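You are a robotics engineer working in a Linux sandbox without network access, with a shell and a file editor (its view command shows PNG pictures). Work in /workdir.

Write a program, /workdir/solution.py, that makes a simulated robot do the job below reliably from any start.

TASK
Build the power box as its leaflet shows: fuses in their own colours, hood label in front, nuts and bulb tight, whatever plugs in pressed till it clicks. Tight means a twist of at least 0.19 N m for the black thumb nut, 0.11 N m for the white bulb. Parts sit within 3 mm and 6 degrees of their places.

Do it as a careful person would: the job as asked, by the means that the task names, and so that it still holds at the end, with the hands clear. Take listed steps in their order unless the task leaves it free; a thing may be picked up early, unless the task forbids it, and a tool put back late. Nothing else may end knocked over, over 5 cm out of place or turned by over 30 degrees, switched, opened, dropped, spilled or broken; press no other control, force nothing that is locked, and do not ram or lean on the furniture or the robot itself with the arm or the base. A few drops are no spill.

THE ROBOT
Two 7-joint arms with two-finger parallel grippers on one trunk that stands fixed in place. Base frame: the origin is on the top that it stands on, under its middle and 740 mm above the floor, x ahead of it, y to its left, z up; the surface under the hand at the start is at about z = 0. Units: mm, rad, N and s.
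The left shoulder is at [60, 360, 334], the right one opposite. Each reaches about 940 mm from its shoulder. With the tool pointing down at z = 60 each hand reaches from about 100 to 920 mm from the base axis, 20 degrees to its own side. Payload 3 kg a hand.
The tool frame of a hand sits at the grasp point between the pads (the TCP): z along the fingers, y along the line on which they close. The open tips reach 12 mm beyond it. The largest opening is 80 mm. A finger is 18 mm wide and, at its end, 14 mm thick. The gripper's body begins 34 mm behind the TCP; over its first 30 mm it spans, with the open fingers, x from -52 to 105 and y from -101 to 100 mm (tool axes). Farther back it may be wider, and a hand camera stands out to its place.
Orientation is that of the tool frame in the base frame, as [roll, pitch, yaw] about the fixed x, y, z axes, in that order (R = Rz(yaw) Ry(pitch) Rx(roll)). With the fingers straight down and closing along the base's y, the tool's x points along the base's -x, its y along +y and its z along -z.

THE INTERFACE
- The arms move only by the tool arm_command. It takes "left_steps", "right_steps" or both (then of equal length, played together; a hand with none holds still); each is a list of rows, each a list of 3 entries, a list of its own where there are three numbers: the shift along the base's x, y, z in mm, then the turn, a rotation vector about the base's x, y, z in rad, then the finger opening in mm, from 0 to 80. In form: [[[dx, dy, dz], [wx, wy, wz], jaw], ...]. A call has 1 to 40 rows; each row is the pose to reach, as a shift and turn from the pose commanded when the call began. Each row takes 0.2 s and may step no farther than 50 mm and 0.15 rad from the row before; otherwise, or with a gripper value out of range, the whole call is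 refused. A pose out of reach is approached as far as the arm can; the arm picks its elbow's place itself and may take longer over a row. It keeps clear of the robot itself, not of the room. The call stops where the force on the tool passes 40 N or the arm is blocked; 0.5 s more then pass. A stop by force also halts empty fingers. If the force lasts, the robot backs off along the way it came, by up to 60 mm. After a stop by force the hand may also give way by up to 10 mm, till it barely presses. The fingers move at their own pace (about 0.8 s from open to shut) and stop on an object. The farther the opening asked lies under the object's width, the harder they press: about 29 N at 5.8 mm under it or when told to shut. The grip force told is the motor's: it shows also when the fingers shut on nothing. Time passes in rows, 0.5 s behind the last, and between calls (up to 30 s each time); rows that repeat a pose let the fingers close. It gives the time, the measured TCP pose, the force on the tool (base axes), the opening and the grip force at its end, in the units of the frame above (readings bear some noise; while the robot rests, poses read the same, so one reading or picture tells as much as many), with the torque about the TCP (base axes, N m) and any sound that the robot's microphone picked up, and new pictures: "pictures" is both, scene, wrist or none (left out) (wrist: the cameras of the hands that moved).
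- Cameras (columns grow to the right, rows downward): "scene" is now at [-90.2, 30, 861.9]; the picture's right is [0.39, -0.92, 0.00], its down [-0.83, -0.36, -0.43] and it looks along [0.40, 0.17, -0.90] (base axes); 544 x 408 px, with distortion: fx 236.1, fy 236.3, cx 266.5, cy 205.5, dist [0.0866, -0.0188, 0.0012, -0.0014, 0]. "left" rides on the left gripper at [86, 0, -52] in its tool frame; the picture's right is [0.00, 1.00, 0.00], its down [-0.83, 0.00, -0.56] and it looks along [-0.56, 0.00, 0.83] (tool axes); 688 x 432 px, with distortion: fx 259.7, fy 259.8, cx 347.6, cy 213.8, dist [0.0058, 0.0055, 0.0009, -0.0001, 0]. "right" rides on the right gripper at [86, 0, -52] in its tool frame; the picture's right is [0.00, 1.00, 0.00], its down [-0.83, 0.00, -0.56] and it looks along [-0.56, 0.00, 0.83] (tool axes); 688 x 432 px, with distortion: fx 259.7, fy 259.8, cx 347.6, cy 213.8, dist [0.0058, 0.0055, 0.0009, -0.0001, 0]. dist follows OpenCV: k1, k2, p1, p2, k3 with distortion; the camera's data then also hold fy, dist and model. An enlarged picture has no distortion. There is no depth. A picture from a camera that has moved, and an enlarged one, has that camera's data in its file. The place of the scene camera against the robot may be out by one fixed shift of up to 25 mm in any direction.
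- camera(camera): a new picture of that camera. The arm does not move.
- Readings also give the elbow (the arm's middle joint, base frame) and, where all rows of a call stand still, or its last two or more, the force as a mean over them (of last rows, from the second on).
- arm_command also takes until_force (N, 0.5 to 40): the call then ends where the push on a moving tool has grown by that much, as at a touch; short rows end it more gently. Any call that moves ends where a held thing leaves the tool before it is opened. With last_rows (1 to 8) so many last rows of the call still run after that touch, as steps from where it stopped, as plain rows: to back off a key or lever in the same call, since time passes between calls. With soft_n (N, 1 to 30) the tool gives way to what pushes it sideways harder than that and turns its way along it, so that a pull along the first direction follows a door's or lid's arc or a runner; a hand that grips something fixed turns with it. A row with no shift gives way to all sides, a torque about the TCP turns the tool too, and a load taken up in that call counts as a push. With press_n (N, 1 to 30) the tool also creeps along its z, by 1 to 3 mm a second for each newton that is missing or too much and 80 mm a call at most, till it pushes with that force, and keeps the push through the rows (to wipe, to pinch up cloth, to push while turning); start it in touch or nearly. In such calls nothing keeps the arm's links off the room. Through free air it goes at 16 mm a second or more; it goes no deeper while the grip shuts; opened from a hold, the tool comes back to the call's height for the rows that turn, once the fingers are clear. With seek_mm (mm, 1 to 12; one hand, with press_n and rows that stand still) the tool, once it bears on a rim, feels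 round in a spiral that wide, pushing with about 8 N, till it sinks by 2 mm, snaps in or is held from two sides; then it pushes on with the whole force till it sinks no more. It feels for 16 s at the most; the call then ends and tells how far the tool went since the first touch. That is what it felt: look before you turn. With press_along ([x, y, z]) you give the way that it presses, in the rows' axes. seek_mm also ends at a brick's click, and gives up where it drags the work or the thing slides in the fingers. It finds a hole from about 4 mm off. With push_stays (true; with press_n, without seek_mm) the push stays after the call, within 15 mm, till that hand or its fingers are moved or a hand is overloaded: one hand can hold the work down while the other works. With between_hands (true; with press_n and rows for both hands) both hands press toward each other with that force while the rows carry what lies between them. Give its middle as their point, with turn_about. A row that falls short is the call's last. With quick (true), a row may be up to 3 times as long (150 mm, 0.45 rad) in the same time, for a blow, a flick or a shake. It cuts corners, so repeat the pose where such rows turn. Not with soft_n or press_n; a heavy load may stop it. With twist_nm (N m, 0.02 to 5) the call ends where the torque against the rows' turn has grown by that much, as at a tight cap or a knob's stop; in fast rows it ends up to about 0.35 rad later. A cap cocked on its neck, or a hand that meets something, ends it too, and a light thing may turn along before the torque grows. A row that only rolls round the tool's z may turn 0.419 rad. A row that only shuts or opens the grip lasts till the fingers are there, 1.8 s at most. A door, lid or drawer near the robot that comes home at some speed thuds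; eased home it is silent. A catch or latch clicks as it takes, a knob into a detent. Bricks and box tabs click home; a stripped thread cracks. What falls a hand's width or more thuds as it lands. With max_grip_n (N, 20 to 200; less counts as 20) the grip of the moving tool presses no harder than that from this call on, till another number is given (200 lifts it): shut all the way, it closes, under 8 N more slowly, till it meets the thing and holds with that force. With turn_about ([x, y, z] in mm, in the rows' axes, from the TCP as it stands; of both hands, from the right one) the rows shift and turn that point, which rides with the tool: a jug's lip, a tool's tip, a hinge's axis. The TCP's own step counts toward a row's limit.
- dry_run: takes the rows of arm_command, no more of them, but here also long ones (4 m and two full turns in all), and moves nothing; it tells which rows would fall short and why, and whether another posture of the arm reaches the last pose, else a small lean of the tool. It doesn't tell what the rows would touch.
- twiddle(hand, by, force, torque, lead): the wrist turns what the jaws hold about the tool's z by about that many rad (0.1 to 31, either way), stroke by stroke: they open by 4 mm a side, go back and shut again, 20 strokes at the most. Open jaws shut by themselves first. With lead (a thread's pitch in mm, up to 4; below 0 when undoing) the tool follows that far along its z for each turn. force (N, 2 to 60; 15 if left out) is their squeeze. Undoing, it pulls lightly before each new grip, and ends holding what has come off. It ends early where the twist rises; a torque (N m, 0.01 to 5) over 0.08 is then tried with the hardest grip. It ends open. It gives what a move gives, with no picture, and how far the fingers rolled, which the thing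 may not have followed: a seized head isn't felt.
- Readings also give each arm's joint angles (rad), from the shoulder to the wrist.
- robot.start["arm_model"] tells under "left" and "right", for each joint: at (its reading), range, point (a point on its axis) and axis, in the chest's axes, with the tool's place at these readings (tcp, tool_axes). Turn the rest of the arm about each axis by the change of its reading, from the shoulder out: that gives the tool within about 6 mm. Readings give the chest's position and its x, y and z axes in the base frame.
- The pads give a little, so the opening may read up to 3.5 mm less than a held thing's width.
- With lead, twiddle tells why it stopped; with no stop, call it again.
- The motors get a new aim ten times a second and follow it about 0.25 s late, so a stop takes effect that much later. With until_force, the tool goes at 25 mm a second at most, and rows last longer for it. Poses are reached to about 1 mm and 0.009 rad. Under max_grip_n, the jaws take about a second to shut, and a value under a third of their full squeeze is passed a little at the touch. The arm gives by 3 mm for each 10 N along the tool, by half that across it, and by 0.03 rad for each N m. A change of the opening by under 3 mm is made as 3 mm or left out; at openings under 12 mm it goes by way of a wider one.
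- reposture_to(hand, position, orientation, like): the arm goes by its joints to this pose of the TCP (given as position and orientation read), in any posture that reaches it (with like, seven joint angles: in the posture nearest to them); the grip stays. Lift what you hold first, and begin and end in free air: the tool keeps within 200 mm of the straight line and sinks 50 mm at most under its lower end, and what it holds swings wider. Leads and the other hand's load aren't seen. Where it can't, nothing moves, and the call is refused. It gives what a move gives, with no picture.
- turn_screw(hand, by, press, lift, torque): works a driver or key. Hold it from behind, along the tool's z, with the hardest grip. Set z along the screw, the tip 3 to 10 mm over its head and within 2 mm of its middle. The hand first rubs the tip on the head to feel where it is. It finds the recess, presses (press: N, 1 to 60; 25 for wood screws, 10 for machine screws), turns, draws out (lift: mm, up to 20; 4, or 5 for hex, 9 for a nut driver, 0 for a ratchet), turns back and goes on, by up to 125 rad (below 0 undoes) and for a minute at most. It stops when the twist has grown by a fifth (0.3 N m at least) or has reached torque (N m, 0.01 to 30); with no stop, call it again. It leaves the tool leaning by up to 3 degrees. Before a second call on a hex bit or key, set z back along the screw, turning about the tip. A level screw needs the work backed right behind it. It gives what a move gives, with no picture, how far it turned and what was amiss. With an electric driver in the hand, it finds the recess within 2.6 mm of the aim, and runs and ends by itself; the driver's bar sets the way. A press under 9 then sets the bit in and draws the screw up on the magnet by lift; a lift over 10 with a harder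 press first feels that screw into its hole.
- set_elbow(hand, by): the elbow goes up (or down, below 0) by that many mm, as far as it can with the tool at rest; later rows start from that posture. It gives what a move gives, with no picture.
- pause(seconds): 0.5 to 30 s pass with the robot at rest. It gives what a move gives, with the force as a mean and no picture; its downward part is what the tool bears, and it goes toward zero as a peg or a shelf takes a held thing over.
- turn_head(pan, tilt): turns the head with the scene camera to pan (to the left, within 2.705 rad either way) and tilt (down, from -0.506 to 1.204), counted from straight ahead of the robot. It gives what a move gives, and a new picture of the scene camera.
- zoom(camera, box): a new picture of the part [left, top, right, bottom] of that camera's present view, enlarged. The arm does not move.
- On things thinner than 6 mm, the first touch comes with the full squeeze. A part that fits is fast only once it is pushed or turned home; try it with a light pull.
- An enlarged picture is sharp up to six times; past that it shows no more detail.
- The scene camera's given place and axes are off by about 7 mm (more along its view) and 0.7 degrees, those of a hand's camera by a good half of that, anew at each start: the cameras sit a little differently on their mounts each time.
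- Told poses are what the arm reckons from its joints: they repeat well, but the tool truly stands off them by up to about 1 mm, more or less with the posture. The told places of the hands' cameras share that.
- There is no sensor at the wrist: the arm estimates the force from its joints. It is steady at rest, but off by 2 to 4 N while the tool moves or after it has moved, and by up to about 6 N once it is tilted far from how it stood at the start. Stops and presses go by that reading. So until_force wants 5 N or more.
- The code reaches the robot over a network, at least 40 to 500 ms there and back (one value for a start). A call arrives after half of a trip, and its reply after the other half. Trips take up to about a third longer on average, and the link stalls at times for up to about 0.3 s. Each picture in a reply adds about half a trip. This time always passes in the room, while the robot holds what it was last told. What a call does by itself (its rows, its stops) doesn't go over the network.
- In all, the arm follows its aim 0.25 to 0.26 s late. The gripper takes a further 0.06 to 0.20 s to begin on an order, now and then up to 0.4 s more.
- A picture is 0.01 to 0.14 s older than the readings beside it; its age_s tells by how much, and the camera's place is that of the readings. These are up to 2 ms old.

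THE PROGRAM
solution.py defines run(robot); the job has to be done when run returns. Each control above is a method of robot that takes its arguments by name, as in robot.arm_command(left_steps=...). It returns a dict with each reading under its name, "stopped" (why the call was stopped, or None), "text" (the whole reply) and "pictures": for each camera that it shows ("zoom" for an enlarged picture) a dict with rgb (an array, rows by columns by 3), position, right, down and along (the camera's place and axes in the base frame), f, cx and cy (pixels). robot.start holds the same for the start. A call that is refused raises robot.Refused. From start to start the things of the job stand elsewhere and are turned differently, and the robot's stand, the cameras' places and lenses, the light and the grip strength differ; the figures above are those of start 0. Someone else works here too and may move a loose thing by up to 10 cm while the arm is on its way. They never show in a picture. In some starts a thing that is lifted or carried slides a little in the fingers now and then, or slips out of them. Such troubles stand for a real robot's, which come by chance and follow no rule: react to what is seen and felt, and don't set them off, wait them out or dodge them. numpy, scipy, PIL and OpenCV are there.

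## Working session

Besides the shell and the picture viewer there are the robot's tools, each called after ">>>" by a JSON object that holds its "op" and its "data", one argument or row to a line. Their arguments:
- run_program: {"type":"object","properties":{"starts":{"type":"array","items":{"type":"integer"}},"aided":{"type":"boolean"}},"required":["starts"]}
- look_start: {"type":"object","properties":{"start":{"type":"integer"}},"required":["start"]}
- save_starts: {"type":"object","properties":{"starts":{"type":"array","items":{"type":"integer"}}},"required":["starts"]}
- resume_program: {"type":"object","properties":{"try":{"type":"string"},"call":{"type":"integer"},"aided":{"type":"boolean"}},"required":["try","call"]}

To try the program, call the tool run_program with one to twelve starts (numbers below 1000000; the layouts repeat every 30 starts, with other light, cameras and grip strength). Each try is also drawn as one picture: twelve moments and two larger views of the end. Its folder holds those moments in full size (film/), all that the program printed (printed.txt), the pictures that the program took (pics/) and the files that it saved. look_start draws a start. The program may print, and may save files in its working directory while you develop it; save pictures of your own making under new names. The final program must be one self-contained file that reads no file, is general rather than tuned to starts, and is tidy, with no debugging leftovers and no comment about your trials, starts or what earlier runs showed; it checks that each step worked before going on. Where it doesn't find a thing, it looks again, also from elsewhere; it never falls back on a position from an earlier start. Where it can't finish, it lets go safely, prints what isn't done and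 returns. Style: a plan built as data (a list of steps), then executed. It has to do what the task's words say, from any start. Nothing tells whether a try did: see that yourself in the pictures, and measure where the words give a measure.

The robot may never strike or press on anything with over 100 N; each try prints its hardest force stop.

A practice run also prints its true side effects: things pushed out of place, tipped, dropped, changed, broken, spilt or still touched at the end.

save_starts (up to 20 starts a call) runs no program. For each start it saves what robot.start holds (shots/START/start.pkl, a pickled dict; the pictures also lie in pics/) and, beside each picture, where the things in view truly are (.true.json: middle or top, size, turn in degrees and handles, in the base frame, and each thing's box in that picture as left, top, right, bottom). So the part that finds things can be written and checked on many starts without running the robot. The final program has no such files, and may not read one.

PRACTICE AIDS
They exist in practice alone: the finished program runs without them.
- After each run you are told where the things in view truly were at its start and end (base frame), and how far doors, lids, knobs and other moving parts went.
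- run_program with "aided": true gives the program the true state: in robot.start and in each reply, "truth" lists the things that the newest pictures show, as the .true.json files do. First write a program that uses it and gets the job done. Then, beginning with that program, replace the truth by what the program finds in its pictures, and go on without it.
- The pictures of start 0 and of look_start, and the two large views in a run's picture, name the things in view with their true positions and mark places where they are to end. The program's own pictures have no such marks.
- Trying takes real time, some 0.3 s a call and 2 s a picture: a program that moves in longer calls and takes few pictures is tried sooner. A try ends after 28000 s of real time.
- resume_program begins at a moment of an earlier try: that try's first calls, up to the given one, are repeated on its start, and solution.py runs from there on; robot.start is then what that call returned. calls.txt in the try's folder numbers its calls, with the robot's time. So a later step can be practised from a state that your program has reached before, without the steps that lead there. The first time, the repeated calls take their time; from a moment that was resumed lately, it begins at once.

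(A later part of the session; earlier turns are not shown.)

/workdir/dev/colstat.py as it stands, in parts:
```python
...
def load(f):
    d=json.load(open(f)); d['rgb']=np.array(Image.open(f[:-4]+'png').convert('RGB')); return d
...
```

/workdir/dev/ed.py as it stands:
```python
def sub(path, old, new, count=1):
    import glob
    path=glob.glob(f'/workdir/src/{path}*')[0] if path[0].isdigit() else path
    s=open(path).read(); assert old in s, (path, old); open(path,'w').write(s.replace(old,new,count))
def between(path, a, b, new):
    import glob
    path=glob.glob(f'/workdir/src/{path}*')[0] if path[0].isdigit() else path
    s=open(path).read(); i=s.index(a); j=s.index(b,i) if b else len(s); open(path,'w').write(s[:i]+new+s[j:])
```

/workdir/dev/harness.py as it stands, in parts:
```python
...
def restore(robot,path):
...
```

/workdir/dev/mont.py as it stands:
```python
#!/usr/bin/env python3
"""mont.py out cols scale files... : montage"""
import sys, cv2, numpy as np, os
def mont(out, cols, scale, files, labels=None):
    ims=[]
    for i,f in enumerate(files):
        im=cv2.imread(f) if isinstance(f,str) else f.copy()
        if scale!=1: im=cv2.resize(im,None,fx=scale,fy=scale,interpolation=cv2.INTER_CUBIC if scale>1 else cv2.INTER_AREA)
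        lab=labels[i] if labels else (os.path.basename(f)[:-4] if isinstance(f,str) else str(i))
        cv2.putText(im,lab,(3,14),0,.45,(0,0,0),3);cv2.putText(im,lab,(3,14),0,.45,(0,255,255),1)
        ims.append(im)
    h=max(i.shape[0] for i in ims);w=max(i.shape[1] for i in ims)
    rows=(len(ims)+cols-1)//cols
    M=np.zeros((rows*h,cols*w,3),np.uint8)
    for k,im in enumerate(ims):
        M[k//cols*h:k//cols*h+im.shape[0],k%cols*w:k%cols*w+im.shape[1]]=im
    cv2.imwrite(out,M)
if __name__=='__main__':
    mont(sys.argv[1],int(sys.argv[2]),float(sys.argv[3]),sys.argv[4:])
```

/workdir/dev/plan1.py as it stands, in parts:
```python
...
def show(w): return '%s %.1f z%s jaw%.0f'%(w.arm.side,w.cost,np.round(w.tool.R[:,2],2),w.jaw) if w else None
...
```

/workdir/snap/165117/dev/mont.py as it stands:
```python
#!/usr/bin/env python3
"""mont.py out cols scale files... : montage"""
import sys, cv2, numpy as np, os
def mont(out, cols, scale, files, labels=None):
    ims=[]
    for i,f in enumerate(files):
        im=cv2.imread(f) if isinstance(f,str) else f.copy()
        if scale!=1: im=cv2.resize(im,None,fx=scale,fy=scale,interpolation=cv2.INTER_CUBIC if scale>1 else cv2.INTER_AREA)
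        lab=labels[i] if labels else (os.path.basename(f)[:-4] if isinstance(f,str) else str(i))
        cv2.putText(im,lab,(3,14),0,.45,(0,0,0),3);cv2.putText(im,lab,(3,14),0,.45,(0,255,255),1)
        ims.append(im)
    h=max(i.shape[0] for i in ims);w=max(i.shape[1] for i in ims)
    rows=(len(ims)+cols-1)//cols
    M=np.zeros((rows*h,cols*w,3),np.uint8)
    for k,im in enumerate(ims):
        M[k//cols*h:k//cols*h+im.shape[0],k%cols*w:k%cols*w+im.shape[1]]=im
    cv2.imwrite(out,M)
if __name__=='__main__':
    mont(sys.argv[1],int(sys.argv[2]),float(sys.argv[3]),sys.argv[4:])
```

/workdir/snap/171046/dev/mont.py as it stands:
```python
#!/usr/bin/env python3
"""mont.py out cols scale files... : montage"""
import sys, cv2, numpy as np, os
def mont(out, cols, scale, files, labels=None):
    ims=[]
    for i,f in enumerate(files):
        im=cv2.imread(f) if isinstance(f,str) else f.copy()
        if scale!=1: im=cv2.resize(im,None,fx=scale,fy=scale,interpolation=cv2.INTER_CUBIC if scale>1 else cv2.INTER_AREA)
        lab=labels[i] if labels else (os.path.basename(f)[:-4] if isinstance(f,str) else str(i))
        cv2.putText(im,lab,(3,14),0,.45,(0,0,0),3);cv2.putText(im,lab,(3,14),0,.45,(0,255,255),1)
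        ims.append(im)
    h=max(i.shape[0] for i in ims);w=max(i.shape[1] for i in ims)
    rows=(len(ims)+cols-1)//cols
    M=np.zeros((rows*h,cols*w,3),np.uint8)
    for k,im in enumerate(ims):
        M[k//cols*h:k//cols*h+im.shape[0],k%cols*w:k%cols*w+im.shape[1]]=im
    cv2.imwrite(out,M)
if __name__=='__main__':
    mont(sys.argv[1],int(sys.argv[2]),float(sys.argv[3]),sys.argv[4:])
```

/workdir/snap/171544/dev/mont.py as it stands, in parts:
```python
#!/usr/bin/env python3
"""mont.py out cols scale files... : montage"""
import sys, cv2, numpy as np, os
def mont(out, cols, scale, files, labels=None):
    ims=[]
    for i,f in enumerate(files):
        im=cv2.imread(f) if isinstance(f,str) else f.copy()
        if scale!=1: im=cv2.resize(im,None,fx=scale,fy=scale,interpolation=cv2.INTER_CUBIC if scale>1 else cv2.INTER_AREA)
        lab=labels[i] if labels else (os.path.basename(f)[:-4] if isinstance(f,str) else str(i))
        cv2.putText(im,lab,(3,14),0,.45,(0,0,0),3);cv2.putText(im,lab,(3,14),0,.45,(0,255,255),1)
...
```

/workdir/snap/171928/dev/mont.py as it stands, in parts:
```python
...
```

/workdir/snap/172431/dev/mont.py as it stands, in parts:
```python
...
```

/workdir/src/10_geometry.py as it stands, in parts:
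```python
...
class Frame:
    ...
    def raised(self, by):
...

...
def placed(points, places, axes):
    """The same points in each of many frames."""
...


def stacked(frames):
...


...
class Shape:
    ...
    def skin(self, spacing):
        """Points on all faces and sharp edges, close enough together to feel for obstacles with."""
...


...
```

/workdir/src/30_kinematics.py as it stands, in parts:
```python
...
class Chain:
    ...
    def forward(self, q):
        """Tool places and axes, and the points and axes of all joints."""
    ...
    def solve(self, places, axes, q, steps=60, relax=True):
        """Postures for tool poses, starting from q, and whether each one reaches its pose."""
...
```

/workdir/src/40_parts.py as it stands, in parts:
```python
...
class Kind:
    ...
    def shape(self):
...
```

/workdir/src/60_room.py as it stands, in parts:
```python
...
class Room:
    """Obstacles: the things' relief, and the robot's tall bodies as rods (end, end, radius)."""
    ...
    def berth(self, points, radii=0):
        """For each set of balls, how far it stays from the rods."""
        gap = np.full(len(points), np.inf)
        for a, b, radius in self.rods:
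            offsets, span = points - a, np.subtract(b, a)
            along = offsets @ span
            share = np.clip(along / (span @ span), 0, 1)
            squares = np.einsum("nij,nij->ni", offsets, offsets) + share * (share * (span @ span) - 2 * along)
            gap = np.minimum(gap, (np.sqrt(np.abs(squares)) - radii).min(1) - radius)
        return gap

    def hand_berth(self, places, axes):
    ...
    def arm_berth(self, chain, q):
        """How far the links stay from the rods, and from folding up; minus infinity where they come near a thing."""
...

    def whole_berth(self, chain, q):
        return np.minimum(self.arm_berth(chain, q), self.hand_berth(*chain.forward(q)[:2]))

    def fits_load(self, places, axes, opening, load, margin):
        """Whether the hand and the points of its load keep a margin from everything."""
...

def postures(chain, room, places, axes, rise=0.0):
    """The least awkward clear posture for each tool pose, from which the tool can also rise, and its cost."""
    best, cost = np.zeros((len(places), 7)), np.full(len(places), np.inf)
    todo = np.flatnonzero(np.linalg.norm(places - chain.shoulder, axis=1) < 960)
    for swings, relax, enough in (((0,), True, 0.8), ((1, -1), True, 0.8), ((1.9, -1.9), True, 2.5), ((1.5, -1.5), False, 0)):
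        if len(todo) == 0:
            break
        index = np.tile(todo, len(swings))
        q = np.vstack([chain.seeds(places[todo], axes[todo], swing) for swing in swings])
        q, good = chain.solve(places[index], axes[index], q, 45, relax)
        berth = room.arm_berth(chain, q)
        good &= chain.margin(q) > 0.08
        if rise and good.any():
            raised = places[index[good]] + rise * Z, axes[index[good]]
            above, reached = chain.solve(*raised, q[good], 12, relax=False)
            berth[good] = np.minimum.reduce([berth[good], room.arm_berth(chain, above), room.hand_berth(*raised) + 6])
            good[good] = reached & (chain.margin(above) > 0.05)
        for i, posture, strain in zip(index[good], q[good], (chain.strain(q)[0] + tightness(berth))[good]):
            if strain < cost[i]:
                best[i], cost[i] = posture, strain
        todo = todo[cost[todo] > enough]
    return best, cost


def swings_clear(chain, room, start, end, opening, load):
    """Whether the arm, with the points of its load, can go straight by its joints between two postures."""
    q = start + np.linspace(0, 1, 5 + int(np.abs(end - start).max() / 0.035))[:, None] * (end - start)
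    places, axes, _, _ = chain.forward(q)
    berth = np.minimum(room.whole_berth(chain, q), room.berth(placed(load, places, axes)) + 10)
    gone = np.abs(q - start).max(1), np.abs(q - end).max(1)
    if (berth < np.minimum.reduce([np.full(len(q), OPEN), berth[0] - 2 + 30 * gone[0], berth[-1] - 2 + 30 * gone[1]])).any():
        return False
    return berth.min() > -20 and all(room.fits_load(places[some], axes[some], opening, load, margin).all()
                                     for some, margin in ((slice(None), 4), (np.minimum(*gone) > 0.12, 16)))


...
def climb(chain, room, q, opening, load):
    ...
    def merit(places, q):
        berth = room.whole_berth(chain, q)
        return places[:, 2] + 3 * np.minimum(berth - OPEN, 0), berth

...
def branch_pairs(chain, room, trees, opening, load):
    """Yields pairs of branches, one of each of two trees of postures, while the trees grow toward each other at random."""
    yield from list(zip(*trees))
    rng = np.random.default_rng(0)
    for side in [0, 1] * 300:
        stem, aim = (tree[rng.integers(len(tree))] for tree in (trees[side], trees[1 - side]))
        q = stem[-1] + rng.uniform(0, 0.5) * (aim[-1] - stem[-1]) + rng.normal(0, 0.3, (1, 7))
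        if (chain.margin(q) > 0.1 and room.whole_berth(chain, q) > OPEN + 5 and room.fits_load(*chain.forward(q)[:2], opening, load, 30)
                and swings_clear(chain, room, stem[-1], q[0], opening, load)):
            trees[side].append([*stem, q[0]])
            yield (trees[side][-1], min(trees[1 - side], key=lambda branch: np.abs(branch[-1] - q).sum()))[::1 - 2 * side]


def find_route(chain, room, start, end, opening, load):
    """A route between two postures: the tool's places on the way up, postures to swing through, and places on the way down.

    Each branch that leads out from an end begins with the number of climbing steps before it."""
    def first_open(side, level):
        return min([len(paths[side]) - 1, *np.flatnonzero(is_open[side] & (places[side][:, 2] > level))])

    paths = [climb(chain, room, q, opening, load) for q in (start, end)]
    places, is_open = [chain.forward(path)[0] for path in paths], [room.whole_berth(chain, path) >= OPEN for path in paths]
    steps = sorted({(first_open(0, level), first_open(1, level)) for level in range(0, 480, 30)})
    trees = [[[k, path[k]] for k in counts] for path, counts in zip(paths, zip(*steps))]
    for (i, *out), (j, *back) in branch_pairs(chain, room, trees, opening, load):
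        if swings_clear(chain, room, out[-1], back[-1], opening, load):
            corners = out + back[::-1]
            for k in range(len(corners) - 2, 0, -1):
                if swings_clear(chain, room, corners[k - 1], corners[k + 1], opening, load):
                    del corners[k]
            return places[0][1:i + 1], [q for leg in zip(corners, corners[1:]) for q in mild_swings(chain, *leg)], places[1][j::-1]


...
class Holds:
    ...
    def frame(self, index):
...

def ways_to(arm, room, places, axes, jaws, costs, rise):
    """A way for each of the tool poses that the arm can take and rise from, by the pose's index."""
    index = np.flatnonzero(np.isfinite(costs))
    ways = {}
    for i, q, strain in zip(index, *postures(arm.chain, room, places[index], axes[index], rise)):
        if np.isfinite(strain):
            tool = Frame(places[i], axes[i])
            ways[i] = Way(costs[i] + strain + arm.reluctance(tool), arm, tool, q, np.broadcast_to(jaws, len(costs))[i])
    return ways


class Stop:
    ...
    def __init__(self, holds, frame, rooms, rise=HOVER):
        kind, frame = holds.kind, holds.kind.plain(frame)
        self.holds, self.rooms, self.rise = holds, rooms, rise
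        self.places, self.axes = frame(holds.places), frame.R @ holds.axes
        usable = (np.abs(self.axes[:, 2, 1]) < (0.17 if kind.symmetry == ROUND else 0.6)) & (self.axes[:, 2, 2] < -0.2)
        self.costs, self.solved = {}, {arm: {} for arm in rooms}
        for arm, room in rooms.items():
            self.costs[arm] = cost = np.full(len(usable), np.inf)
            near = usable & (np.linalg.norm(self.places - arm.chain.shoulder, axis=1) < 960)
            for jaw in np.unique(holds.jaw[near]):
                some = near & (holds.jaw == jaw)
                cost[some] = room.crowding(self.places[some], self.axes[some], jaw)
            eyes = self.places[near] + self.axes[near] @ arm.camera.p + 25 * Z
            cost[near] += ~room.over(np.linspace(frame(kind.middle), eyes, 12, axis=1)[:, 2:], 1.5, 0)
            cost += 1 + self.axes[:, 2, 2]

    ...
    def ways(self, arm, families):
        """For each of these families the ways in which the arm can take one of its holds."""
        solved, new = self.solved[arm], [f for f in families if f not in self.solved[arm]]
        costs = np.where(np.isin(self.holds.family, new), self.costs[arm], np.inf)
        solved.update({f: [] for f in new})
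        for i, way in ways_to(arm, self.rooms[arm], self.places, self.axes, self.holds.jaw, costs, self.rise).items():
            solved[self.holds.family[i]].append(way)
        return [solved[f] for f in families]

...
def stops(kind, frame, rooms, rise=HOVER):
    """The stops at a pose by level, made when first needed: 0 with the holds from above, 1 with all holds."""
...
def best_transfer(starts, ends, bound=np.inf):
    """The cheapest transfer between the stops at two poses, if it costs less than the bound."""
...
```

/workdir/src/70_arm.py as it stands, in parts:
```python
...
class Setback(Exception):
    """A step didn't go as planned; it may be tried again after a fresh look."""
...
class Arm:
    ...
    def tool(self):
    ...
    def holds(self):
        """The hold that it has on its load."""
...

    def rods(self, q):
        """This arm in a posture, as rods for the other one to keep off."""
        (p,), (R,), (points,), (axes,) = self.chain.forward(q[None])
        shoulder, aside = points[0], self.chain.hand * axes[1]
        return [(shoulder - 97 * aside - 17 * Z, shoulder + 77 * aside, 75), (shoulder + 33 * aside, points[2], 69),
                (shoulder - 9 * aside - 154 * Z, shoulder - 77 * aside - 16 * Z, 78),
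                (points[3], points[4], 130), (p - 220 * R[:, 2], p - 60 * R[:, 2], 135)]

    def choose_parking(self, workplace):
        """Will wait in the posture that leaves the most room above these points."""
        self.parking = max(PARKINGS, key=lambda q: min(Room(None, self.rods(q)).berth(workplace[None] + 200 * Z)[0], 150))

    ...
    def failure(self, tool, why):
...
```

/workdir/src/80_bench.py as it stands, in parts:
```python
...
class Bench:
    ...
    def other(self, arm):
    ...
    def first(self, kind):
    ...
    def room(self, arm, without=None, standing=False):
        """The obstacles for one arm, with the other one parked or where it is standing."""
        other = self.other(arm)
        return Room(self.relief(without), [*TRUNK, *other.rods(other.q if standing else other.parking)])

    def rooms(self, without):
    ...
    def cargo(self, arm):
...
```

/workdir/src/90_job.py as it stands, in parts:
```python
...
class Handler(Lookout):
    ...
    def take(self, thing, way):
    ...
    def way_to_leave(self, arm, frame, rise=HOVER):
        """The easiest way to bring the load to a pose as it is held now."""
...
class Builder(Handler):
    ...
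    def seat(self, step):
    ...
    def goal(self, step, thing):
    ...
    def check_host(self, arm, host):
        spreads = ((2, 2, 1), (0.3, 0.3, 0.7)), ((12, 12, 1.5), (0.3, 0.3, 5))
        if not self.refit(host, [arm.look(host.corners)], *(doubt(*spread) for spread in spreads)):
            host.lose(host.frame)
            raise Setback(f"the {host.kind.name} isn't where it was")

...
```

```bash
cd /workdir; for s in 153 158 179 160 169 170 168 176 177 178; do echo $s; grep -h "search bulb" runs/050_start$s/log.txt | cut -c1-150; done; rm -f dev/v/a.png; python dev/mont.py dev/v/a.png 3 0.6 runs/050_start158/s*search_bulb.jpg runs/050_start168/s063*check_host* runs/050_start153/s*search_bulb.jpg runs/050_start168/s067*check_hold*
```

```text
153
   search bulb 0.82 s0.84 bonus -0.08 [ 194.9 -188.2   13.4] [101.5   0.2  27.1] 
   search bulb stand 0.45 s0.61 bonus 0.08 [ 213.3 -185.    -0. ] [-142.7   -0.1    0. ] 
   search bulb 0.80 s0.89 bonus 0.08 [ 213.2 -185.8    6.6] [178.   -0.2  -0.3] [ 18.1   2.1  -5.1   6.  -26.3  -0.2]
   search bulb 0.81 s0.92 bonus 0.1 [ 213.2 -185.7    6.6] [102.1  -0.5   0. ] [-0.1  0.1  0.6  0.2 -0.1 -0. ]
158
   search bulb 0.77 s0.74 bonus -0.08 [ 281.6 -204.1   19.8] [98.6  0.2 39.2] 
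   search bulb stand 0.42 s0.57 bonus 0.08 [ 307.9 -200.8   -0. ] [158.5   0.1   0.1] 
   search bulb 0.81 s0.89 bonus -0.08 [ 285.4 -193.5   14.8] [73.3 -1.  33. ] [ 3.3  8.  -2.9 12.7 -7.2 -9.3]
   search bulb 0.83 s0.87 bonus 0.08 [ 307.4 -200.4    6.5] [124.2  -0.3  -0.3] [ 22.   -6.9  -8.3  -9.9 -31.5  -0.3]
   search bulb 0.82 s0.85 bonus 0.1 [ 308.1 -200.8    6.7] [93.3 -0.4 -0.2] [ 0.6 -0.5  0.7 -0.  -0.  -0. ]
179
   search bulb 0.68 s0.67 bonus -0.08 [ 131.5 -106.8    6.2] [126.6  -0.5  68. ] 
   search bulb stand 0.77 s0.63 bonus 0.08 [ 289.7 -185.8   -0.1] [-135.4   -0.1   -0. ] 
   search bulb 0.71 s0.59 bonus 0.0 [122.9 -72.8   6.2] [73. -0. 68.] [ -5.8  36.2  -0.3  19.6   3.2 -44.1]
   search bulb 0.74 s0.58 bonus 0.02 [123.5 -72.2   6.2] [ 81.2 -20.   66.5] [ 0.6  0.6 -0.   0.1 -0.  -0.2]
160
   search bulb 0.81 s0.78 bonus -0.08 [ 260.  -245.4   11.9] [-122.6   -1.9    8.7] 
   search bulb stand 0.40 s0.57 bonus 0.08 [ 253.6 -242.7    0. ] [-107.4    0.    -0.1] 
   search bulb 0.87 s0.89 bonus 0.08 [ 252.6 -242.     6.6] [64.   0.1 -0.1] [-7.4  3.4 -5.3  6.2  6.3 -0. ]
169
   search bulb 0.70 s0.56 bonus 0.08 [ 298.3 -152.7    0.2] [-107.5   -0.2    0.1] 
   search bulb stand 0.38 s0.51 bonus 0.08 [ 301.5 -152.5   -0. ] [59.5  0.1  0.1] 
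   search bulb 0.92 s0.92 bonus 0.1 [ 300.4 -149.     6.4] [-108.3   -0.2    0.3] [ 1.8  0.6  0.4  0.  -0.1  0. ]
170
   search bulb 0.70 s0.58 bonus 0.08 [ 242.7 -355.1    0.1] [71.6  1.3  0.2] 
   search bulb stand 0.76 s0.64 bonus 0.08 [ 305.3 -270.1   -0.1] [-154.4    0.     0. ] 
   search bulb 0.85 s0.83 bonus 0.1 [ 243.3 -354.6    0.6] [72.2  1.   0. ] [ 0.5  0.5  0.6  0.1 -0.3  0. ]
168
   search bulb 0.72 s0.66 bonus 0.08 [ 302.5 -304.5   -0. ] [131.5   0.6   1.5] 
   search bulb stand 0.76 s0.61 bonus 0.08 [ 256.5 -219.2   -0.2] [-81.5   0.1   0. ] 
   search bulb 0.88 s0.82 bonus 0.08 [ 301.4 -304.8    0.8] [79.5 -0.1 -0. ] [-1.1 -0.3  0.8  1.5 -0.8 -0. ]
176
   search bulb 0.83 s0.83 bonus 0.08 [ 313.2 -214.4    0.1] [-90.8  -1.2  -0.4] 
   search bulb stand 0.69 s0.65 bonus 0.08 [ 272.1 -203.3   -0.1] [56.7 -0.1 -0.1] 
   search bulb 0.62 s0.81 bonus 0.1 [ 313.5 -212.7    0.3] [-90.6  -1.3   0.4] [ 0.4  1.6  0.3 -0.1 -0.8  0. ]
177
   search bulb 0.79 s0.74 bonus 0.08 [ 310.1 -213.5    0.1] [163.3   0.1   1.3] 
   search bulb stand 0.64 s0.61 bonus 0.08 [ 256.3 -218.4   -0.1] [-63.5   0.1   0. ] 
   search bulb 0.85 s0.90 bonus 0.1 [ 309.8 -214.9    0.4] [164.3   0.2   1.3] [ 0.8 -1.   0.4  0.1 -0.2  0. ]
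178
   search bulb 0.78 s0.72 bonus 0.08 [ 352.6 -249.2    0. ] [-90.6  -1.1  -0.5] 
   search bulb stand 0.76 s0.68 bonus 0.08 [ 304.9 -170.    -0.1] [-52.9  -0.1   0.2] 
   search bulb 0.84 s0.89 bonus 0.1 [ 353.  -249.     0.3] [-91.1  -1.1  -0.4] [ 0.4  0.3  0.3  0.  -0.   0. ]
```

View /workdir/dev/v/a.png

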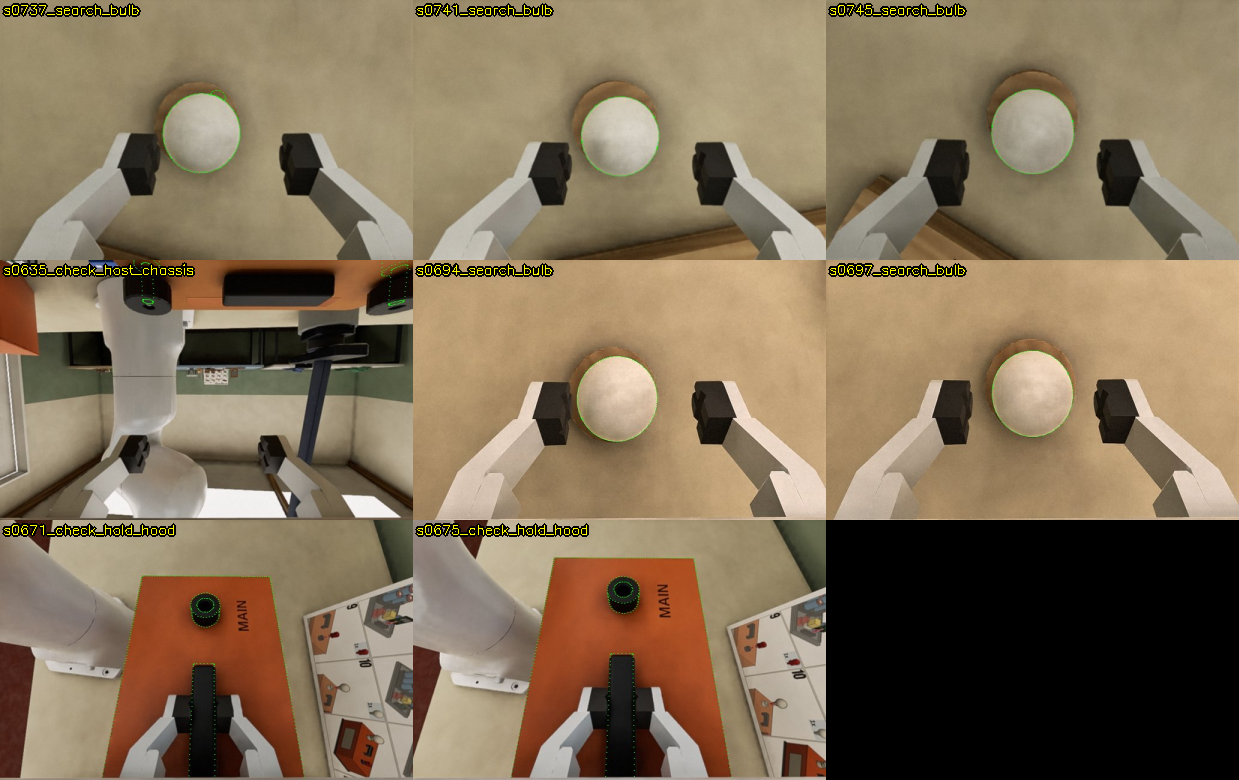

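```bash
cd /workdir; cat src/30_kinematics.py; sed -n 1,70p src/20_view.py
```

```text
# ---------------------------------------------------------------------------
# Arm kinematics
# ---------------------------------------------------------------------------

LINK_RADII = np.array([56, 56, 56, 44, 44, 44, 43, 52, 49])


class Chain:
    """The joints of one arm; all methods work on many postures at once."""

    def __init__(self, model, chest):
        self.at = np.array(model["at"])
        self.low, self.high = np.array(model["range"]).T
        self.points, self.axes = chest(model["point"]), unit(model["axis"]) @ chest.R.T
        u, _, vt = np.linalg.svd(np.array(model["tool_axes"]).T)
        self.tool = chest @ Frame(model["tcp"], u @ vt)
        self.shoulder, self.hand = self.points[0], np.sign(self.axes[0, 2])

    def forward(self, q):
        """Tool places and axes, and the points and axes of all joints."""
        R, p = np.tile(np.eye(3), (len(q), 1, 1)), np.zeros((len(q), 3))
        points, axes = [], []
        for point, axis, angle in zip(self.points, self.axes, (q - self.at).T):
            points.append(R @ point + p)
            axes.append(R @ axis)
            K = cross_matrix(axis)
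            R = R @ (np.eye(3) + np.sin(angle)[:, None, None] * K + (1 - np.cos(angle))[:, None, None] * (K @ K))
            p = points[-1] - R @ point
        return R @ self.tool.p + p, R @ self.tool.R, np.stack(points, 1), np.stack(axes, 1)

    def pose(self, q):
        (place,), (axes,), _, _ = self.forward(q[None])
        return Frame(place, axes)

    def margin(self, q):
        return np.minimum(q - self.low, self.high - q).min(-1)

    def strain(self, q):
        """How awkward postures are (elbow swung aside, wrist twisted, joints near their ends), and the gradient of that."""
        beyond = q - np.clip(q, self.low + 0.35, self.high - 0.35)
        twisted = (q - np.clip(q, -1.2, 1.2)) * (0, 0, 0, 0, 1, 0, 0)
        rest = q * (0.03, 0, 0.3, 0, 0.1, 0, 0)
        return (rest * q + twisted ** 2 + 12 * beyond ** 2).sum(-1), 2 * (rest + twisted + 12 * beyond)

    def solve(self, places, axes, q, steps=60, relax=True):
        """Postures for tool poses, starting from q, and whether each one reaches its pose."""
        q = np.array(q, float)
        for step in range(steps + 1):
            if relax and step % 10 == 9:
                mirrored = q * (1, -1, 1, 1, 1, 1, 1) - np.sign(q) * (np.pi, 0, np.pi, 0, 0, 0, 0)
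                q = np.where((self.strain(mirrored)[0] < self.strain(q)[0])[:, None], mirrored, q)
            p, R, points, joint_axes = self.forward(q)
            error = np.c_[(places - p) / 300, Rotation.from_matrix(axes @ R.transpose(0, 2, 1)).as_rotvec()]
            if step == steps:
                return q, np.linalg.norm(error, axis=1) < 0.003
            J = np.concatenate([np.cross(joint_axes, p[:, None] - points) / 300, joint_axes], 2).transpose(0, 2, 1)
            ease = np.clip(np.minimum(q - self.low, self.high - q) / 0.1, 0.02, 1)[:, :, None]
            JT = J.transpose(0, 2, 1) * ease
            inverse = JT @ np.linalg.inv(J @ JT + 3e-4 * np.eye(6))
            drift = -0.12 * self.strain(q)[1][..., None] * (relax and step < steps - 6)
            move = (drift + inverse @ (error[..., None] - J @ drift))[..., 0]
            move *= np.minimum(1, 0.35 / np.maximum(np.abs(move).max(1, keepdims=True), 1e-9))
            q = np.clip(q + move, self.low + 0.01, self.high - 0.01)

    def seeds(self, places, axes, swing):
        """Starting postures that face the places, with the elbow swung aside by `swing` and the wrist turned to suit."""
        q = np.tile([0, 0.1 + 0.6 * abs(swing), swing, 2.2, -0.8 * swing, 0.9, 0], (len(places), 1)).astype(float)
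        for joint, goal in ((0, places - self.shoulder), (6, axes[:, :, 0])):
            p, R, _, joint_axes = self.forward(q)
            now = p - self.shoulder if joint == 0 else R[:, :, 0]
            axis = joint_axes[:, joint]
            now = now - axis * (now * axis).sum(1, keepdims=True)
            angle = np.arctan2((np.cross(now, goal) * axis).sum(1), (now * goal).sum(1))
            middle = (self.low[joint] + self.high[joint]) / 2
            q[:, joint] = (angle - middle + np.pi) % (2 * np.pi) + middle - np.pi
        return np.clip(q, self.low + 0.1, self.high - 0.1)

    def balls(self, q):
        """Centres of the balls of LINK_RADII that cover the arm from its elbow to its wrist."""
        _, _, points, axes = self.forward(q)
        elbow, wrist, ahead, aside = points[:, 3], points[:, 4], self.hand * axes[:, 4], self.hand * axes[:, 5]
        return np.stack([points[:, 2], elbow + 55 * axes[:, 3], elbow - 55 * axes[:, 3], wrist - 280 * ahead,
                         *(wrist - back * ahead + out * aside for back, out in ((190, 25), (120, 62), (55, 78), (0, 78))),
                         wrist], 1)


# ---------------------------------------------------------------------------
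# Pictures
# ---------------------------------------------------------------------------

FAINT_EDGE = 0.08

# Bounds of log(red / green), log(blue / green) and log(brightness), each against the table's.
COLOURS = {
    "table": ((-0.07, 0.06), (-0.07, 0.06), (-0.5, 0.5)), "wood": ((0.05, 0.26), (-0.45, -0.07), (-0.9, 1)),
    "red": ((0.72, 9), (-0.4, 0.5), (-9, 9)), "orange": ((0.27, 1.0), (-9, -0.2), (-9, 9)),
    "yellow": ((-0.2, 0.3), (-9, -0.42), (-1.1, 9)), "green": ((-9, -0.16), (-0.8, 0.12), (-9, -0.2)),
    "blue": ((-9, -0.14), (0.3, 9), (-9, 9)), "white": ((-0.25, 0.08), (0.06, 0.36), (-0.4, 9)),
    "dark": ((-0.25, 0.12), (0.02, 0.38), (-9, -0.38)), "steel": ((-0.25, 0.08), (0.06, 0.38), (-9, 9))}
COLOURS["print"] = COLOURS["white"]
BLACK = ((-0.3, 0.3), (-0.3, 0.4), (-9, -1.15))


class View:
    """One picture without distortion, with its camera; `correction` is the camera's true frame within the told one."""

    def __init__(self, picture, correction=Frame()):
        self.rgb = np.ascontiguousarray(picture["rgb"])
        u, _, vt = np.linalg.svd(np.array([picture["right"], picture["down"], picture["along"]], float).T)
        self.told = Frame(picture["position"], u @ vt)
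        self.frame = self.told @ correction
        self.focal = np.array([picture["f"], picture.get("fy", picture["f"])], float)
        self.centre = np.array([picture["cx"], picture["cy"]], float)
        self.size = np.array(self.rgb.shape[1::-1])
        self.screens = []

    @cached_property
    def tones(self):
        """Log colours, in which an edge between dark faces counts like one between bright faces."""
        return cv2.GaussianBlur(np.log(self.rgb.astype(np.float32) + 25), (0, 0), 0.8)

    @cached_property
    def grain(self):
        """The direction of the edge at each pixel as (cos, sin) of twice its normal's angle; zero off edges."""
        gx, gy = (cv2.Sobel(self.tones, cv2.CV_32F, *order, ksize=1) for order in ((1, 0), (0, 1)))
        power = (gx * gx + gy * gy).mean(-1)
        pooled = np.maximum(cv2.dilate(power, np.ones((5, 5))), 0) + FAINT_EDGE ** 2
        return np.dstack([(gx * gx - gy * gy).mean(-1), 2 * (gx * gy).mean(-1)]) / pooled[..., None]

    def depth(self, points):
        return (points - self.frame.p) @ self.frame.R[:, 2]

    def before(self, corners):
        """Points that span the part of a convex body that lies before the camera."""
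        depth = self.depth(corners) - 10
        front, back = depth > 0, depth <= 0
        share = depth[front, None] / (depth[front, None] - depth[back])
        cuts = corners[front, None] + share[..., None] * (corners[back] - corners[front, None])
        return np.vstack([corners[front], cuts.reshape(-1, 3)])

    def project(self, points):
        v = (np.asarray(points, float) - self.frame.p) @ self.frame.R
        return np.clip(v[..., :2] / np.maximum(v[..., 2:], 1e-3), -100, 100) * self.focal + self.centre

    def inside(self, pixels, margin=0):
        x, y = np.moveaxis(pixels, -1, 0)
        return (np.minimum(x, y) >= margin) & (x <= self.size[0] - 1 - margin) & (y <= self.size[1] - 1 - margin)

    def cut(self, points, border):
        """The part of this view that holds the points, with so many mm around them."""
        pixels, pad = self.project(points), 12 + border * self.focal[0] / max(self.depth(points).min(), 50)
        low = np.clip(pixels.min(0) - pad, 0, self.size - 8).astype(int)
        high = np.clip(pixels.max(0) + pad, low + 8, self.size).astype(int)
        part = object.__new__(View)
```

```bash
cd /workdir/dev; head -20 t6.py t7.py t2.py | cut -c1-200; grep -E "^-- (take|deliver).* hood|^66[78] repost|^632 repost" ../runs/050_start168/log.txt | cut -c1-260; ls ../runs/050_start158/ex_07*; ls ../runs/050_start158/pics | grep ^73
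```

```text
==> t6.py <==
from harness import *
b=restore(None,'/workdir/runs/'+sys.argv[1]+'.pkl'); p=np.array(eval(sys.argv[2]),float)
rng=np.random.default_rng(0)
for arm in b.arms:
    c=arm.chain; room=b.room(arm)
    for yaw in range(0,360,30):
        n=400; R=about(Z,yaw)@about(X,180); P=np.tile(p,(n,1)); A=np.tile(R,(n,1,1))
        hb=room.hand_berth(P[:1],A[:1])[0]
        q,ok=c.solve(P,A,rng.uniform(c.low,c.high,(n,7)),80,relax=False)
        q=q[ok]
        if len(q)==0: print(arm.side,yaw,'none'); continue
        berth=room.arm_berth(c,q); m=c.margin(q)
        score=np.minimum.reduce([berth,250*(2.9-q[:,3]),200*m])
        k=score.argmax(); print(arm.side,yaw,'hand %.0f'%hb,len(q),'score %.0f berth %.0f'%(score[k],berth[k]),q[k],'strain %.1f'%c.strain(q[k])[0])

==> t7.py <==
import glob,re
v=[]
for f in glob.glob('/workdir/runs/04*/log.txt')+glob.glob('/workdir/runs/03*/log.txt'):
    for l in open(f):
        m=re.search(r' q (.*)',l)
        if m and 'repost' in l: v.append(float(m.group(1).split()[3]))
print(sorted(v)[-12:])

==> t2.py <==
from plan1 import *
b=restore(None,'/workdir/runs/'+sys.argv[1]+'.pkl'); step=PLAN[len(b.built)]
t=[t for t in b.things if t.kind is step.part and t not in b.built][0]
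H=step.part.holds[1]; g=b.goal(step,t)(1)
for arm in b.arms:
    c=g.family_costs(arm)+H.price
    fam=[f for f in np.argsort(c) if H.jaw[2*f]<20][:14]
    print(arm.side,[(round(np.degrees(np.arccos(-H.axes[2*f][2,2]))),round(float(c[f]),1),[round(float(w.cost),1) for w in ws]) for f,ws in zip(fam,g.ways(arm,fam))])
632 repost l  -> t 874.0 260.6 230.1 192.6 F 2.0 -0.9 -0.3 w 0.0 31.7 Tz -0.15 q -0.548 -0.009 0.913 2.573 0.246 1.595 -2.986
-- take hood [240.4 600.3   0.8] [-129.9    0.5   -0.2] left cost 0.3 jaw 20 [240.  599.2 129.8] [-129.7  -44.5  179.7] cpu 146
-- deliver  hood [240.2 599.1  50.3] [-129.7    0.    -0.7] cpu 147
668 repost l  -> t 916.2 261.8 229.5 307.0 F 2.5 -1.6 -5.3 w 15.9 41.3 the left upper arm leant on something, up to 17 N Tz 0.1 q 1.614 -0.677 -0.586 2.676 -0.621 1.845 -0.283
-- deliver  hood [259.9 203.8 117.3] [85.7 10.3 -0. ] cpu 148
../runs/050_start158/ex_0703.pkl
../runs/050_start158/ex_0735.pkl
../runs/050_start158/ex_0740.pkl
../runs/050_start158/ex_0744.pkl
733_zoom.json
733_zoom.png
739_zoom.json
739_zoom.png
```

```bash
cd /workdir/dev; python - <<'E'
from ed import *
sub('30','''    def balls(self, q):''','''    def rods(self, q):
        """The shoulder, upper arm, forearm and hand as rods (end, end, radius), the last two with room to spare."""
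        p, R, points, axes = self.forward(q)
        shoulder, aside = self.shoulder, self.hand * axes[:, 1]
        return [(shoulder - 97 * aside - 17 * Z, shoulder + 77 * aside, 75), (shoulder + 33 * aside, points[:, 2], 69),
                (shoulder - 9 * aside - 154 * Z, shoulder - 77 * aside - 16 * Z, 78),
                (points[:, 3], points[:, 4], 130), (p - 220 * R[..., 2], p - 60 * R[..., 2], 135)]

    def balls(self, q):''')
between('70','    def rods(self, q):','    def choose_parking','')
sub('70','Room(None, self.rods(q))','Room(None, self.chain.rods(q[None]))')
sub('80','other.rods(other.q if standing else other.parking)','other.chain.rods((other.q if standing else other.parking)[None])')
between('60','            offsets, span = points - a','        return gap','''            offsets, span = points - np.reshape(a, (-1, 1, 3)), np.reshape(np.subtract(b, a), (-1, 3, 1))
            along, square = (offsets @ span)[..., 0], (span * span).sum(1)
            share = np.clip(along / square, 0, 1)
            squares = np.einsum("nij,nij->ni", offsets, offsets) + share * (share * square - 2 * along)
            gap = np.minimum(gap, (np.sqrt(np.abs(squares)) - radii).min(1) - radius)
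''')
E
cat > t10.py <<'E'
from harness import *
b=restore(None,'/workdir/runs/050_start168/state_0666.pkl'); a=b.arms[0]; step=PLAN[13]
way=b.way_to_leave(a,b.seat(step),step.rise); goal=way.tool.raised(step.rise); (q,),_=a.chain.solve(*stacked([goal]),way.q[None],15,relax=False)
room=b.room(a,standing=True); load=b.cargo(a); print(len(load))
t0=time.process_time(); up,sw,down=find_route(a.chain,room,a.q,q,16,load); print(len(up),np.round(sw,2),len(down),time.process_time()-t0)
(q0,),_=a.chain.solve(up[-1:],a.tool.R[None],a.q[None],30,relax=False)
for q1 in sw:
    Q=q0+np.linspace(0,1,15)[:,None]*(q1-q0); P=placed(load,*a.chain.forward(Q)[:2])
    for r in a.chain.rods(Q)[:3]: print(Room(None,[r]).berth(P).round())
    print(room.berth(P).round()); q0=q1
E
python t10.py
```

```text
1115
4 [[ 1.69 -0.71 -0.65  2.67 -0.64  1.87 -0.25]] 3 0.22887472800000008
[ 52.  45.  40.  29.  18.  10.   2.  -9. -20. -31. -39. -40. -34. -26. -18.]
[113. 101.  90.  82.  75.  70.  67.  67.  69.  73.  79.  86.  94. 104. 112.]
[ 57.  50.  39.  30.  22.  11.  -2. -15. -26. -33. -34. -30. -22. -13.  -4.]
[60. 54. 47. 37. 30. 24. 21. 19. 19. 21. 24. 29. 35. 42. 48.]
```

```bash
cd /workdir/dev; python - <<'E'
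from ed import *
sub('60','''    def whole_berth(self, chain, q):
        return np.minimum(self.arm_berth(chain, q), self.hand_berth(*chain.forward(q)[:2]))
''','''    def load_berth(self, chain, q, points):
        """How far the points of a load stay from the rods and from the arm's own shoulder; rods are a little too fat for that."""
        return Room(None, self.rods + chain.rods(q)[:3]).berth(np.broadcast_to(points, (len(q), *points.shape[-2:]))) + 10

    def whole_berth(self, chain, q, load):
        tools = chain.forward(q)[:2]
        return np.minimum.reduce([self.arm_berth(chain, q), self.hand_berth(*tools), self.load_berth(chain, q, placed(load[::3], *tools))])
''')
sub('60','berth = np.minimum(room.whole_berth(chain, q), room.berth(placed(load, places, axes)) + 10)','berth = room.whole_berth(chain, q, load)')
sub('60','berth = room.whole_berth(chain, q)\n','berth = room.whole_berth(chain, q, load)\n')
sub('60','room.whole_berth(chain, q) > OPEN + 5 and room.fits_load(*chain.forward(q)[:2], opening, load, 30)\n                and swings_clear','room.whole_berth(chain, q, load) > OPEN + 5\n                and room.fits_load(*chain.forward(q)[:2], opening, load, 30) and swings_clear')
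sub('60','room.whole_berth(chain, path) >=','room.whole_berth(chain, path, load) >=')
sub('60','''def postures(chain, room, places, axes, rise=0.0):
    """The least awkward clear posture for each tool pose, from which the tool can also rise, and its cost."""''','''def postures(chain, room, places, axes, rise, load):
    """The least awkward clear posture for each tool pose, from which the tool can also rise, and its cost.

    `load` holds the points of a large part that the tool has at all these poses, if any."""''')
sub('60','''            good[good] = reached &''','''            if load is not None:
                berth[good] = np.minimum(berth[good], room.load_berth(chain, above, load + rise * Z))
            good[good] = reached &''')
sub('60','def ways_to(arm, room, places, axes, jaws, costs, rise):','def ways_to(arm, room, places, axes, jaws, costs, rise, load=None):')
sub('60','axes[index], rise))','axes[index], rise, load))')
sub('60','self.holds.jaw, costs, self.rise).items()','self.holds.jaw, costs, self.rise, self.load).items()')
sub('60','''        self.places, self.axes = frame(holds.places), frame.R @ holds.axes
''','''        self.places, self.axes = frame(holds.places), frame.R @ holds.axes
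        self.load = frame(kind.skin[::5]) if kind.radius > 60 else None
''')
sub('60','cost += 1 + self.axes[:, 2, 2]','cost += 1 + self.axes[:, 2, 2] + kind.radius / 50 * np.maximum(0, -self.axes[:, 2, 0] - 0.3)')
sub('90','''raise Setback(f"the {host.kind.name} isn't where it was")''','''raise arm.failure(arm.tool, f"the {host.kind.name} isn't where it was")''')
E
python t10.py; cat > t11.py <<'E'
from plan1 import *
for d in sys.argv[1:]:
    for p in sorted(glob.glob(f'/workdir/runs/{d}/state_*.pkl')):
        b=restore(None,p)
        if len(b.built)==13: break
    else: continue
    step=PLAN[13]; t=b.first(HOOD); t0=time.process_time()
    ends=stops(step.part,t.frame,b.rooms(t)),b.goal(step,t); x=best_transfer(*ends)
    r=x.take and find_route(x.take.arm.chain,b.room(x.take.arm,t),*[x.take.arm.chain.solve(*stacked([w.tool.raised(z)]),w.q[None],15,relax=False)[0][0] for w,z in((x.take,HOVER),(x.leave,step.rise))],16,(x.take.tool.inv@t.frame)(HOOD.skin))
    print(d,b.first(CHASSIS).frame.p[:2].round(),'%.1f'%x.cost,show(x.take),show(x.leave),x.leave and np.round(x.leave.tool.R[2,0],1),r and [len(k) for k in r],'cpu %.1f'%(time.process_time()-t0),flush=True)
E
(python t11.py $(cd ../runs; ls -d 050_*) & python t11.py $(cd ../runs; ls -d 04[012]_*); wait)
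```

```text
1115
5 [[ 0.85 -1.14 -0.64  1.94 -0.62  1.81 -0.26]
 [ 1.76 -0.54 -0.72  2.48 -0.64  1.86 -0.34]] 5 0.347754813
[ 46.  58.  71.  79.  88.  98. 104. 108. 115. 122. 131. 141. 152. 165. 177.]
[106. 112. 121. 130. 141. 152. 165. 178. 192. 207. 222. 237. 252. 266. 280.]
[ 51.  65.  73.  83.  93. 101. 105. 112. 119. 129. 139. 150. 163. 176. 189.]
[ 74.  99. 110. 117. 125. 134. 145. 156. 169. 182. 196. 211. 225. 241. 256.]
[177. 164. 151. 138. 125. 113. 100.  88.  75.  63.  52.  41.  31.  22.  15.]
[280. 271. 261. 251. 241. 231. 222. 212. 203. 193. 184. 176. 167. 159. 152.]
[189. 177. 164. 151. 139. 126. 114. 102.  91.  79.  68.  58.  48.  39.  32.]
[256. 245. 234. 223. 213. 202. 192. 182. 172. 162. 153. 144. 128. 113. 100.]
040_start120 [252. 179.] 5.7 left 0.4 z[ 0.44 -0.55 -0.71] jaw20 left 0.8 z[ 0.08  0.7  -0.71] jaw20 0.7 [5, 1, 3] cpu 1.3
050_start153 [258. 284.] 16.0 left 2.1 z[ 0.63 -0.32 -0.71] jaw20 left 8.9 z[ 0.01  0.7  -0.71] jaw20 0.7 [8, 4, 10] cpu 1.9
040_start122 [303. 301.] 6.0 left 0.3 z[-0.27 -0.66 -0.71] jaw76 left 0.4 z[-0.71  0.02 -0.71] jaw76 0.7 [4, 1, 2] cpu 1.6
050_start158 [208. 177.] 5.5 right 0.7 z[ 0.    0.71 -0.7 ] jaw20 right 0.6 z[ 0.69  0.19 -0.7 ] jaw20 0.7 [8, 2, 6] cpu 2.1
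040_start125 [148. -34.] 1.1 left 0.3 z[-0.  0. -1.] jaw20 left 0.4 z[ 0.  0. -1.] jaw20 -0.0 [4, 1, 2] cpu 0.6
040_start127 [ 170. -103.] 5.4 right 0.2 z[-0.31 -0.39 -0.87] jaw20 right 0.9 z[ 0.05 -0.49 -0.87] jaw20 0.5 [0, 1, 1] cpu 1.8
050_start160 [300. 181.] 20.8 left 15.0 z[ 0.09  0.6  -0.8 ] jaw76 left 0.2 z[-0.61 -0.   -0.79] jaw76 0.6 [7, 2, 2] cpu 2.5
050_start168 [262. 230.] 7.7 left 0.3 z[-0.45 -0.54 -0.71] jaw20 left 2.9 z[ 0.06  0.71 -0.71] jaw20 0.7 [10, 2, 5] cpu 1.6
040_start138 [261. 230.] 7.4 left 0.3 z[-0.45 -0.54 -0.71] jaw20 left 2.9 z[ 0.06  0.71 -0.71] jaw20 0.7 [10, 2, 5] cpu 1.6
042_start121 [ 215. -109.] 4.8 right 0.2 z[-0.31 -0.39 -0.87] jaw20 right 0.4 z[-0.24 -0.44 -0.87] jaw20 0.5 [1, 1, 1] cpu 1.6
050_start169 [299. 239.] 13.6 left 5.6 z[ 0.11  0.37 -0.92] jaw76 left 2.5 z[-0.38 -0.04 -0.92] jaw76 -0.4 [3, 5, 5] cpu 3.4
042_start122 [303. 301.] 6.3 left 0.3 z[-0.27 -0.66 -0.71] jaw76 left 0.4 z[-0.71  0.02 -0.71] jaw76 0.7 [4, 1, 2] cpu 1.6
050_start170 [259. 130.] 4.8 left 0.2 z[-0.37 -0.48 -0.8 ] jaw20 left 0.2 z[-0.13  0.59 -0.8 ] jaw20 0.6 [4, 1, 2] cpu 1.6
042_start124 [306. 250.] 6.2 left 0.3 z[-0.69  0.13 -0.71] jaw76 left 0.3 z[-0.7  -0.   -0.71] jaw76 0.7 [4, 1, 2] cpu 1.5
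050_start176 [226. 138.] 5.2 right 0.7 z[-0.1   0.6  -0.79] jaw20 right 0.2 z[-0.28 -0.54 -0.8 ] jaw20 0.6 [1, 3, 1] cpu 2.1
042_start141 [220. 112.] 6.1 left 0.2 z[-0.53 -0.31 -0.79] jaw76 left 0.3 z[ 0.05  0.6  -0.8 ] jaw76 0.6 [4, 1, 2] cpu 2.1
050_start177 [265. 255.] 8.1 left 0.3 z[ 0.03 -0.71 -0.71] jaw20 left 3.3 z[-0.04  0.7  -0.71] jaw20 0.7 [0, 1, 3] cpu 1.6
042_start144 [279. 163.] 5.9 left 0.2 z[-0.49  0.36 -0.79] jaw76 left 0.2 z[-0.59  0.13 -0.8 ] jaw76 0.6 [4, 1, 2] cpu 1.1
050_start178 [213. 103.] 9.6 right 4.9 z[ 0.12  0.7  -0.7 ] jaw20 right 0.4 z[-0.7  -0.04 -0.71] jaw20 0.7 [8, 3, 4] cpu 2.8
050_start179 [309. 241.] 6.2 left 0.3 z[-0.28  0.55 -0.79] jaw76 left 0.4 z[-0.61  0.   -0.79] jaw76 0.6 [4, 1, 2] cpu 1.2
```

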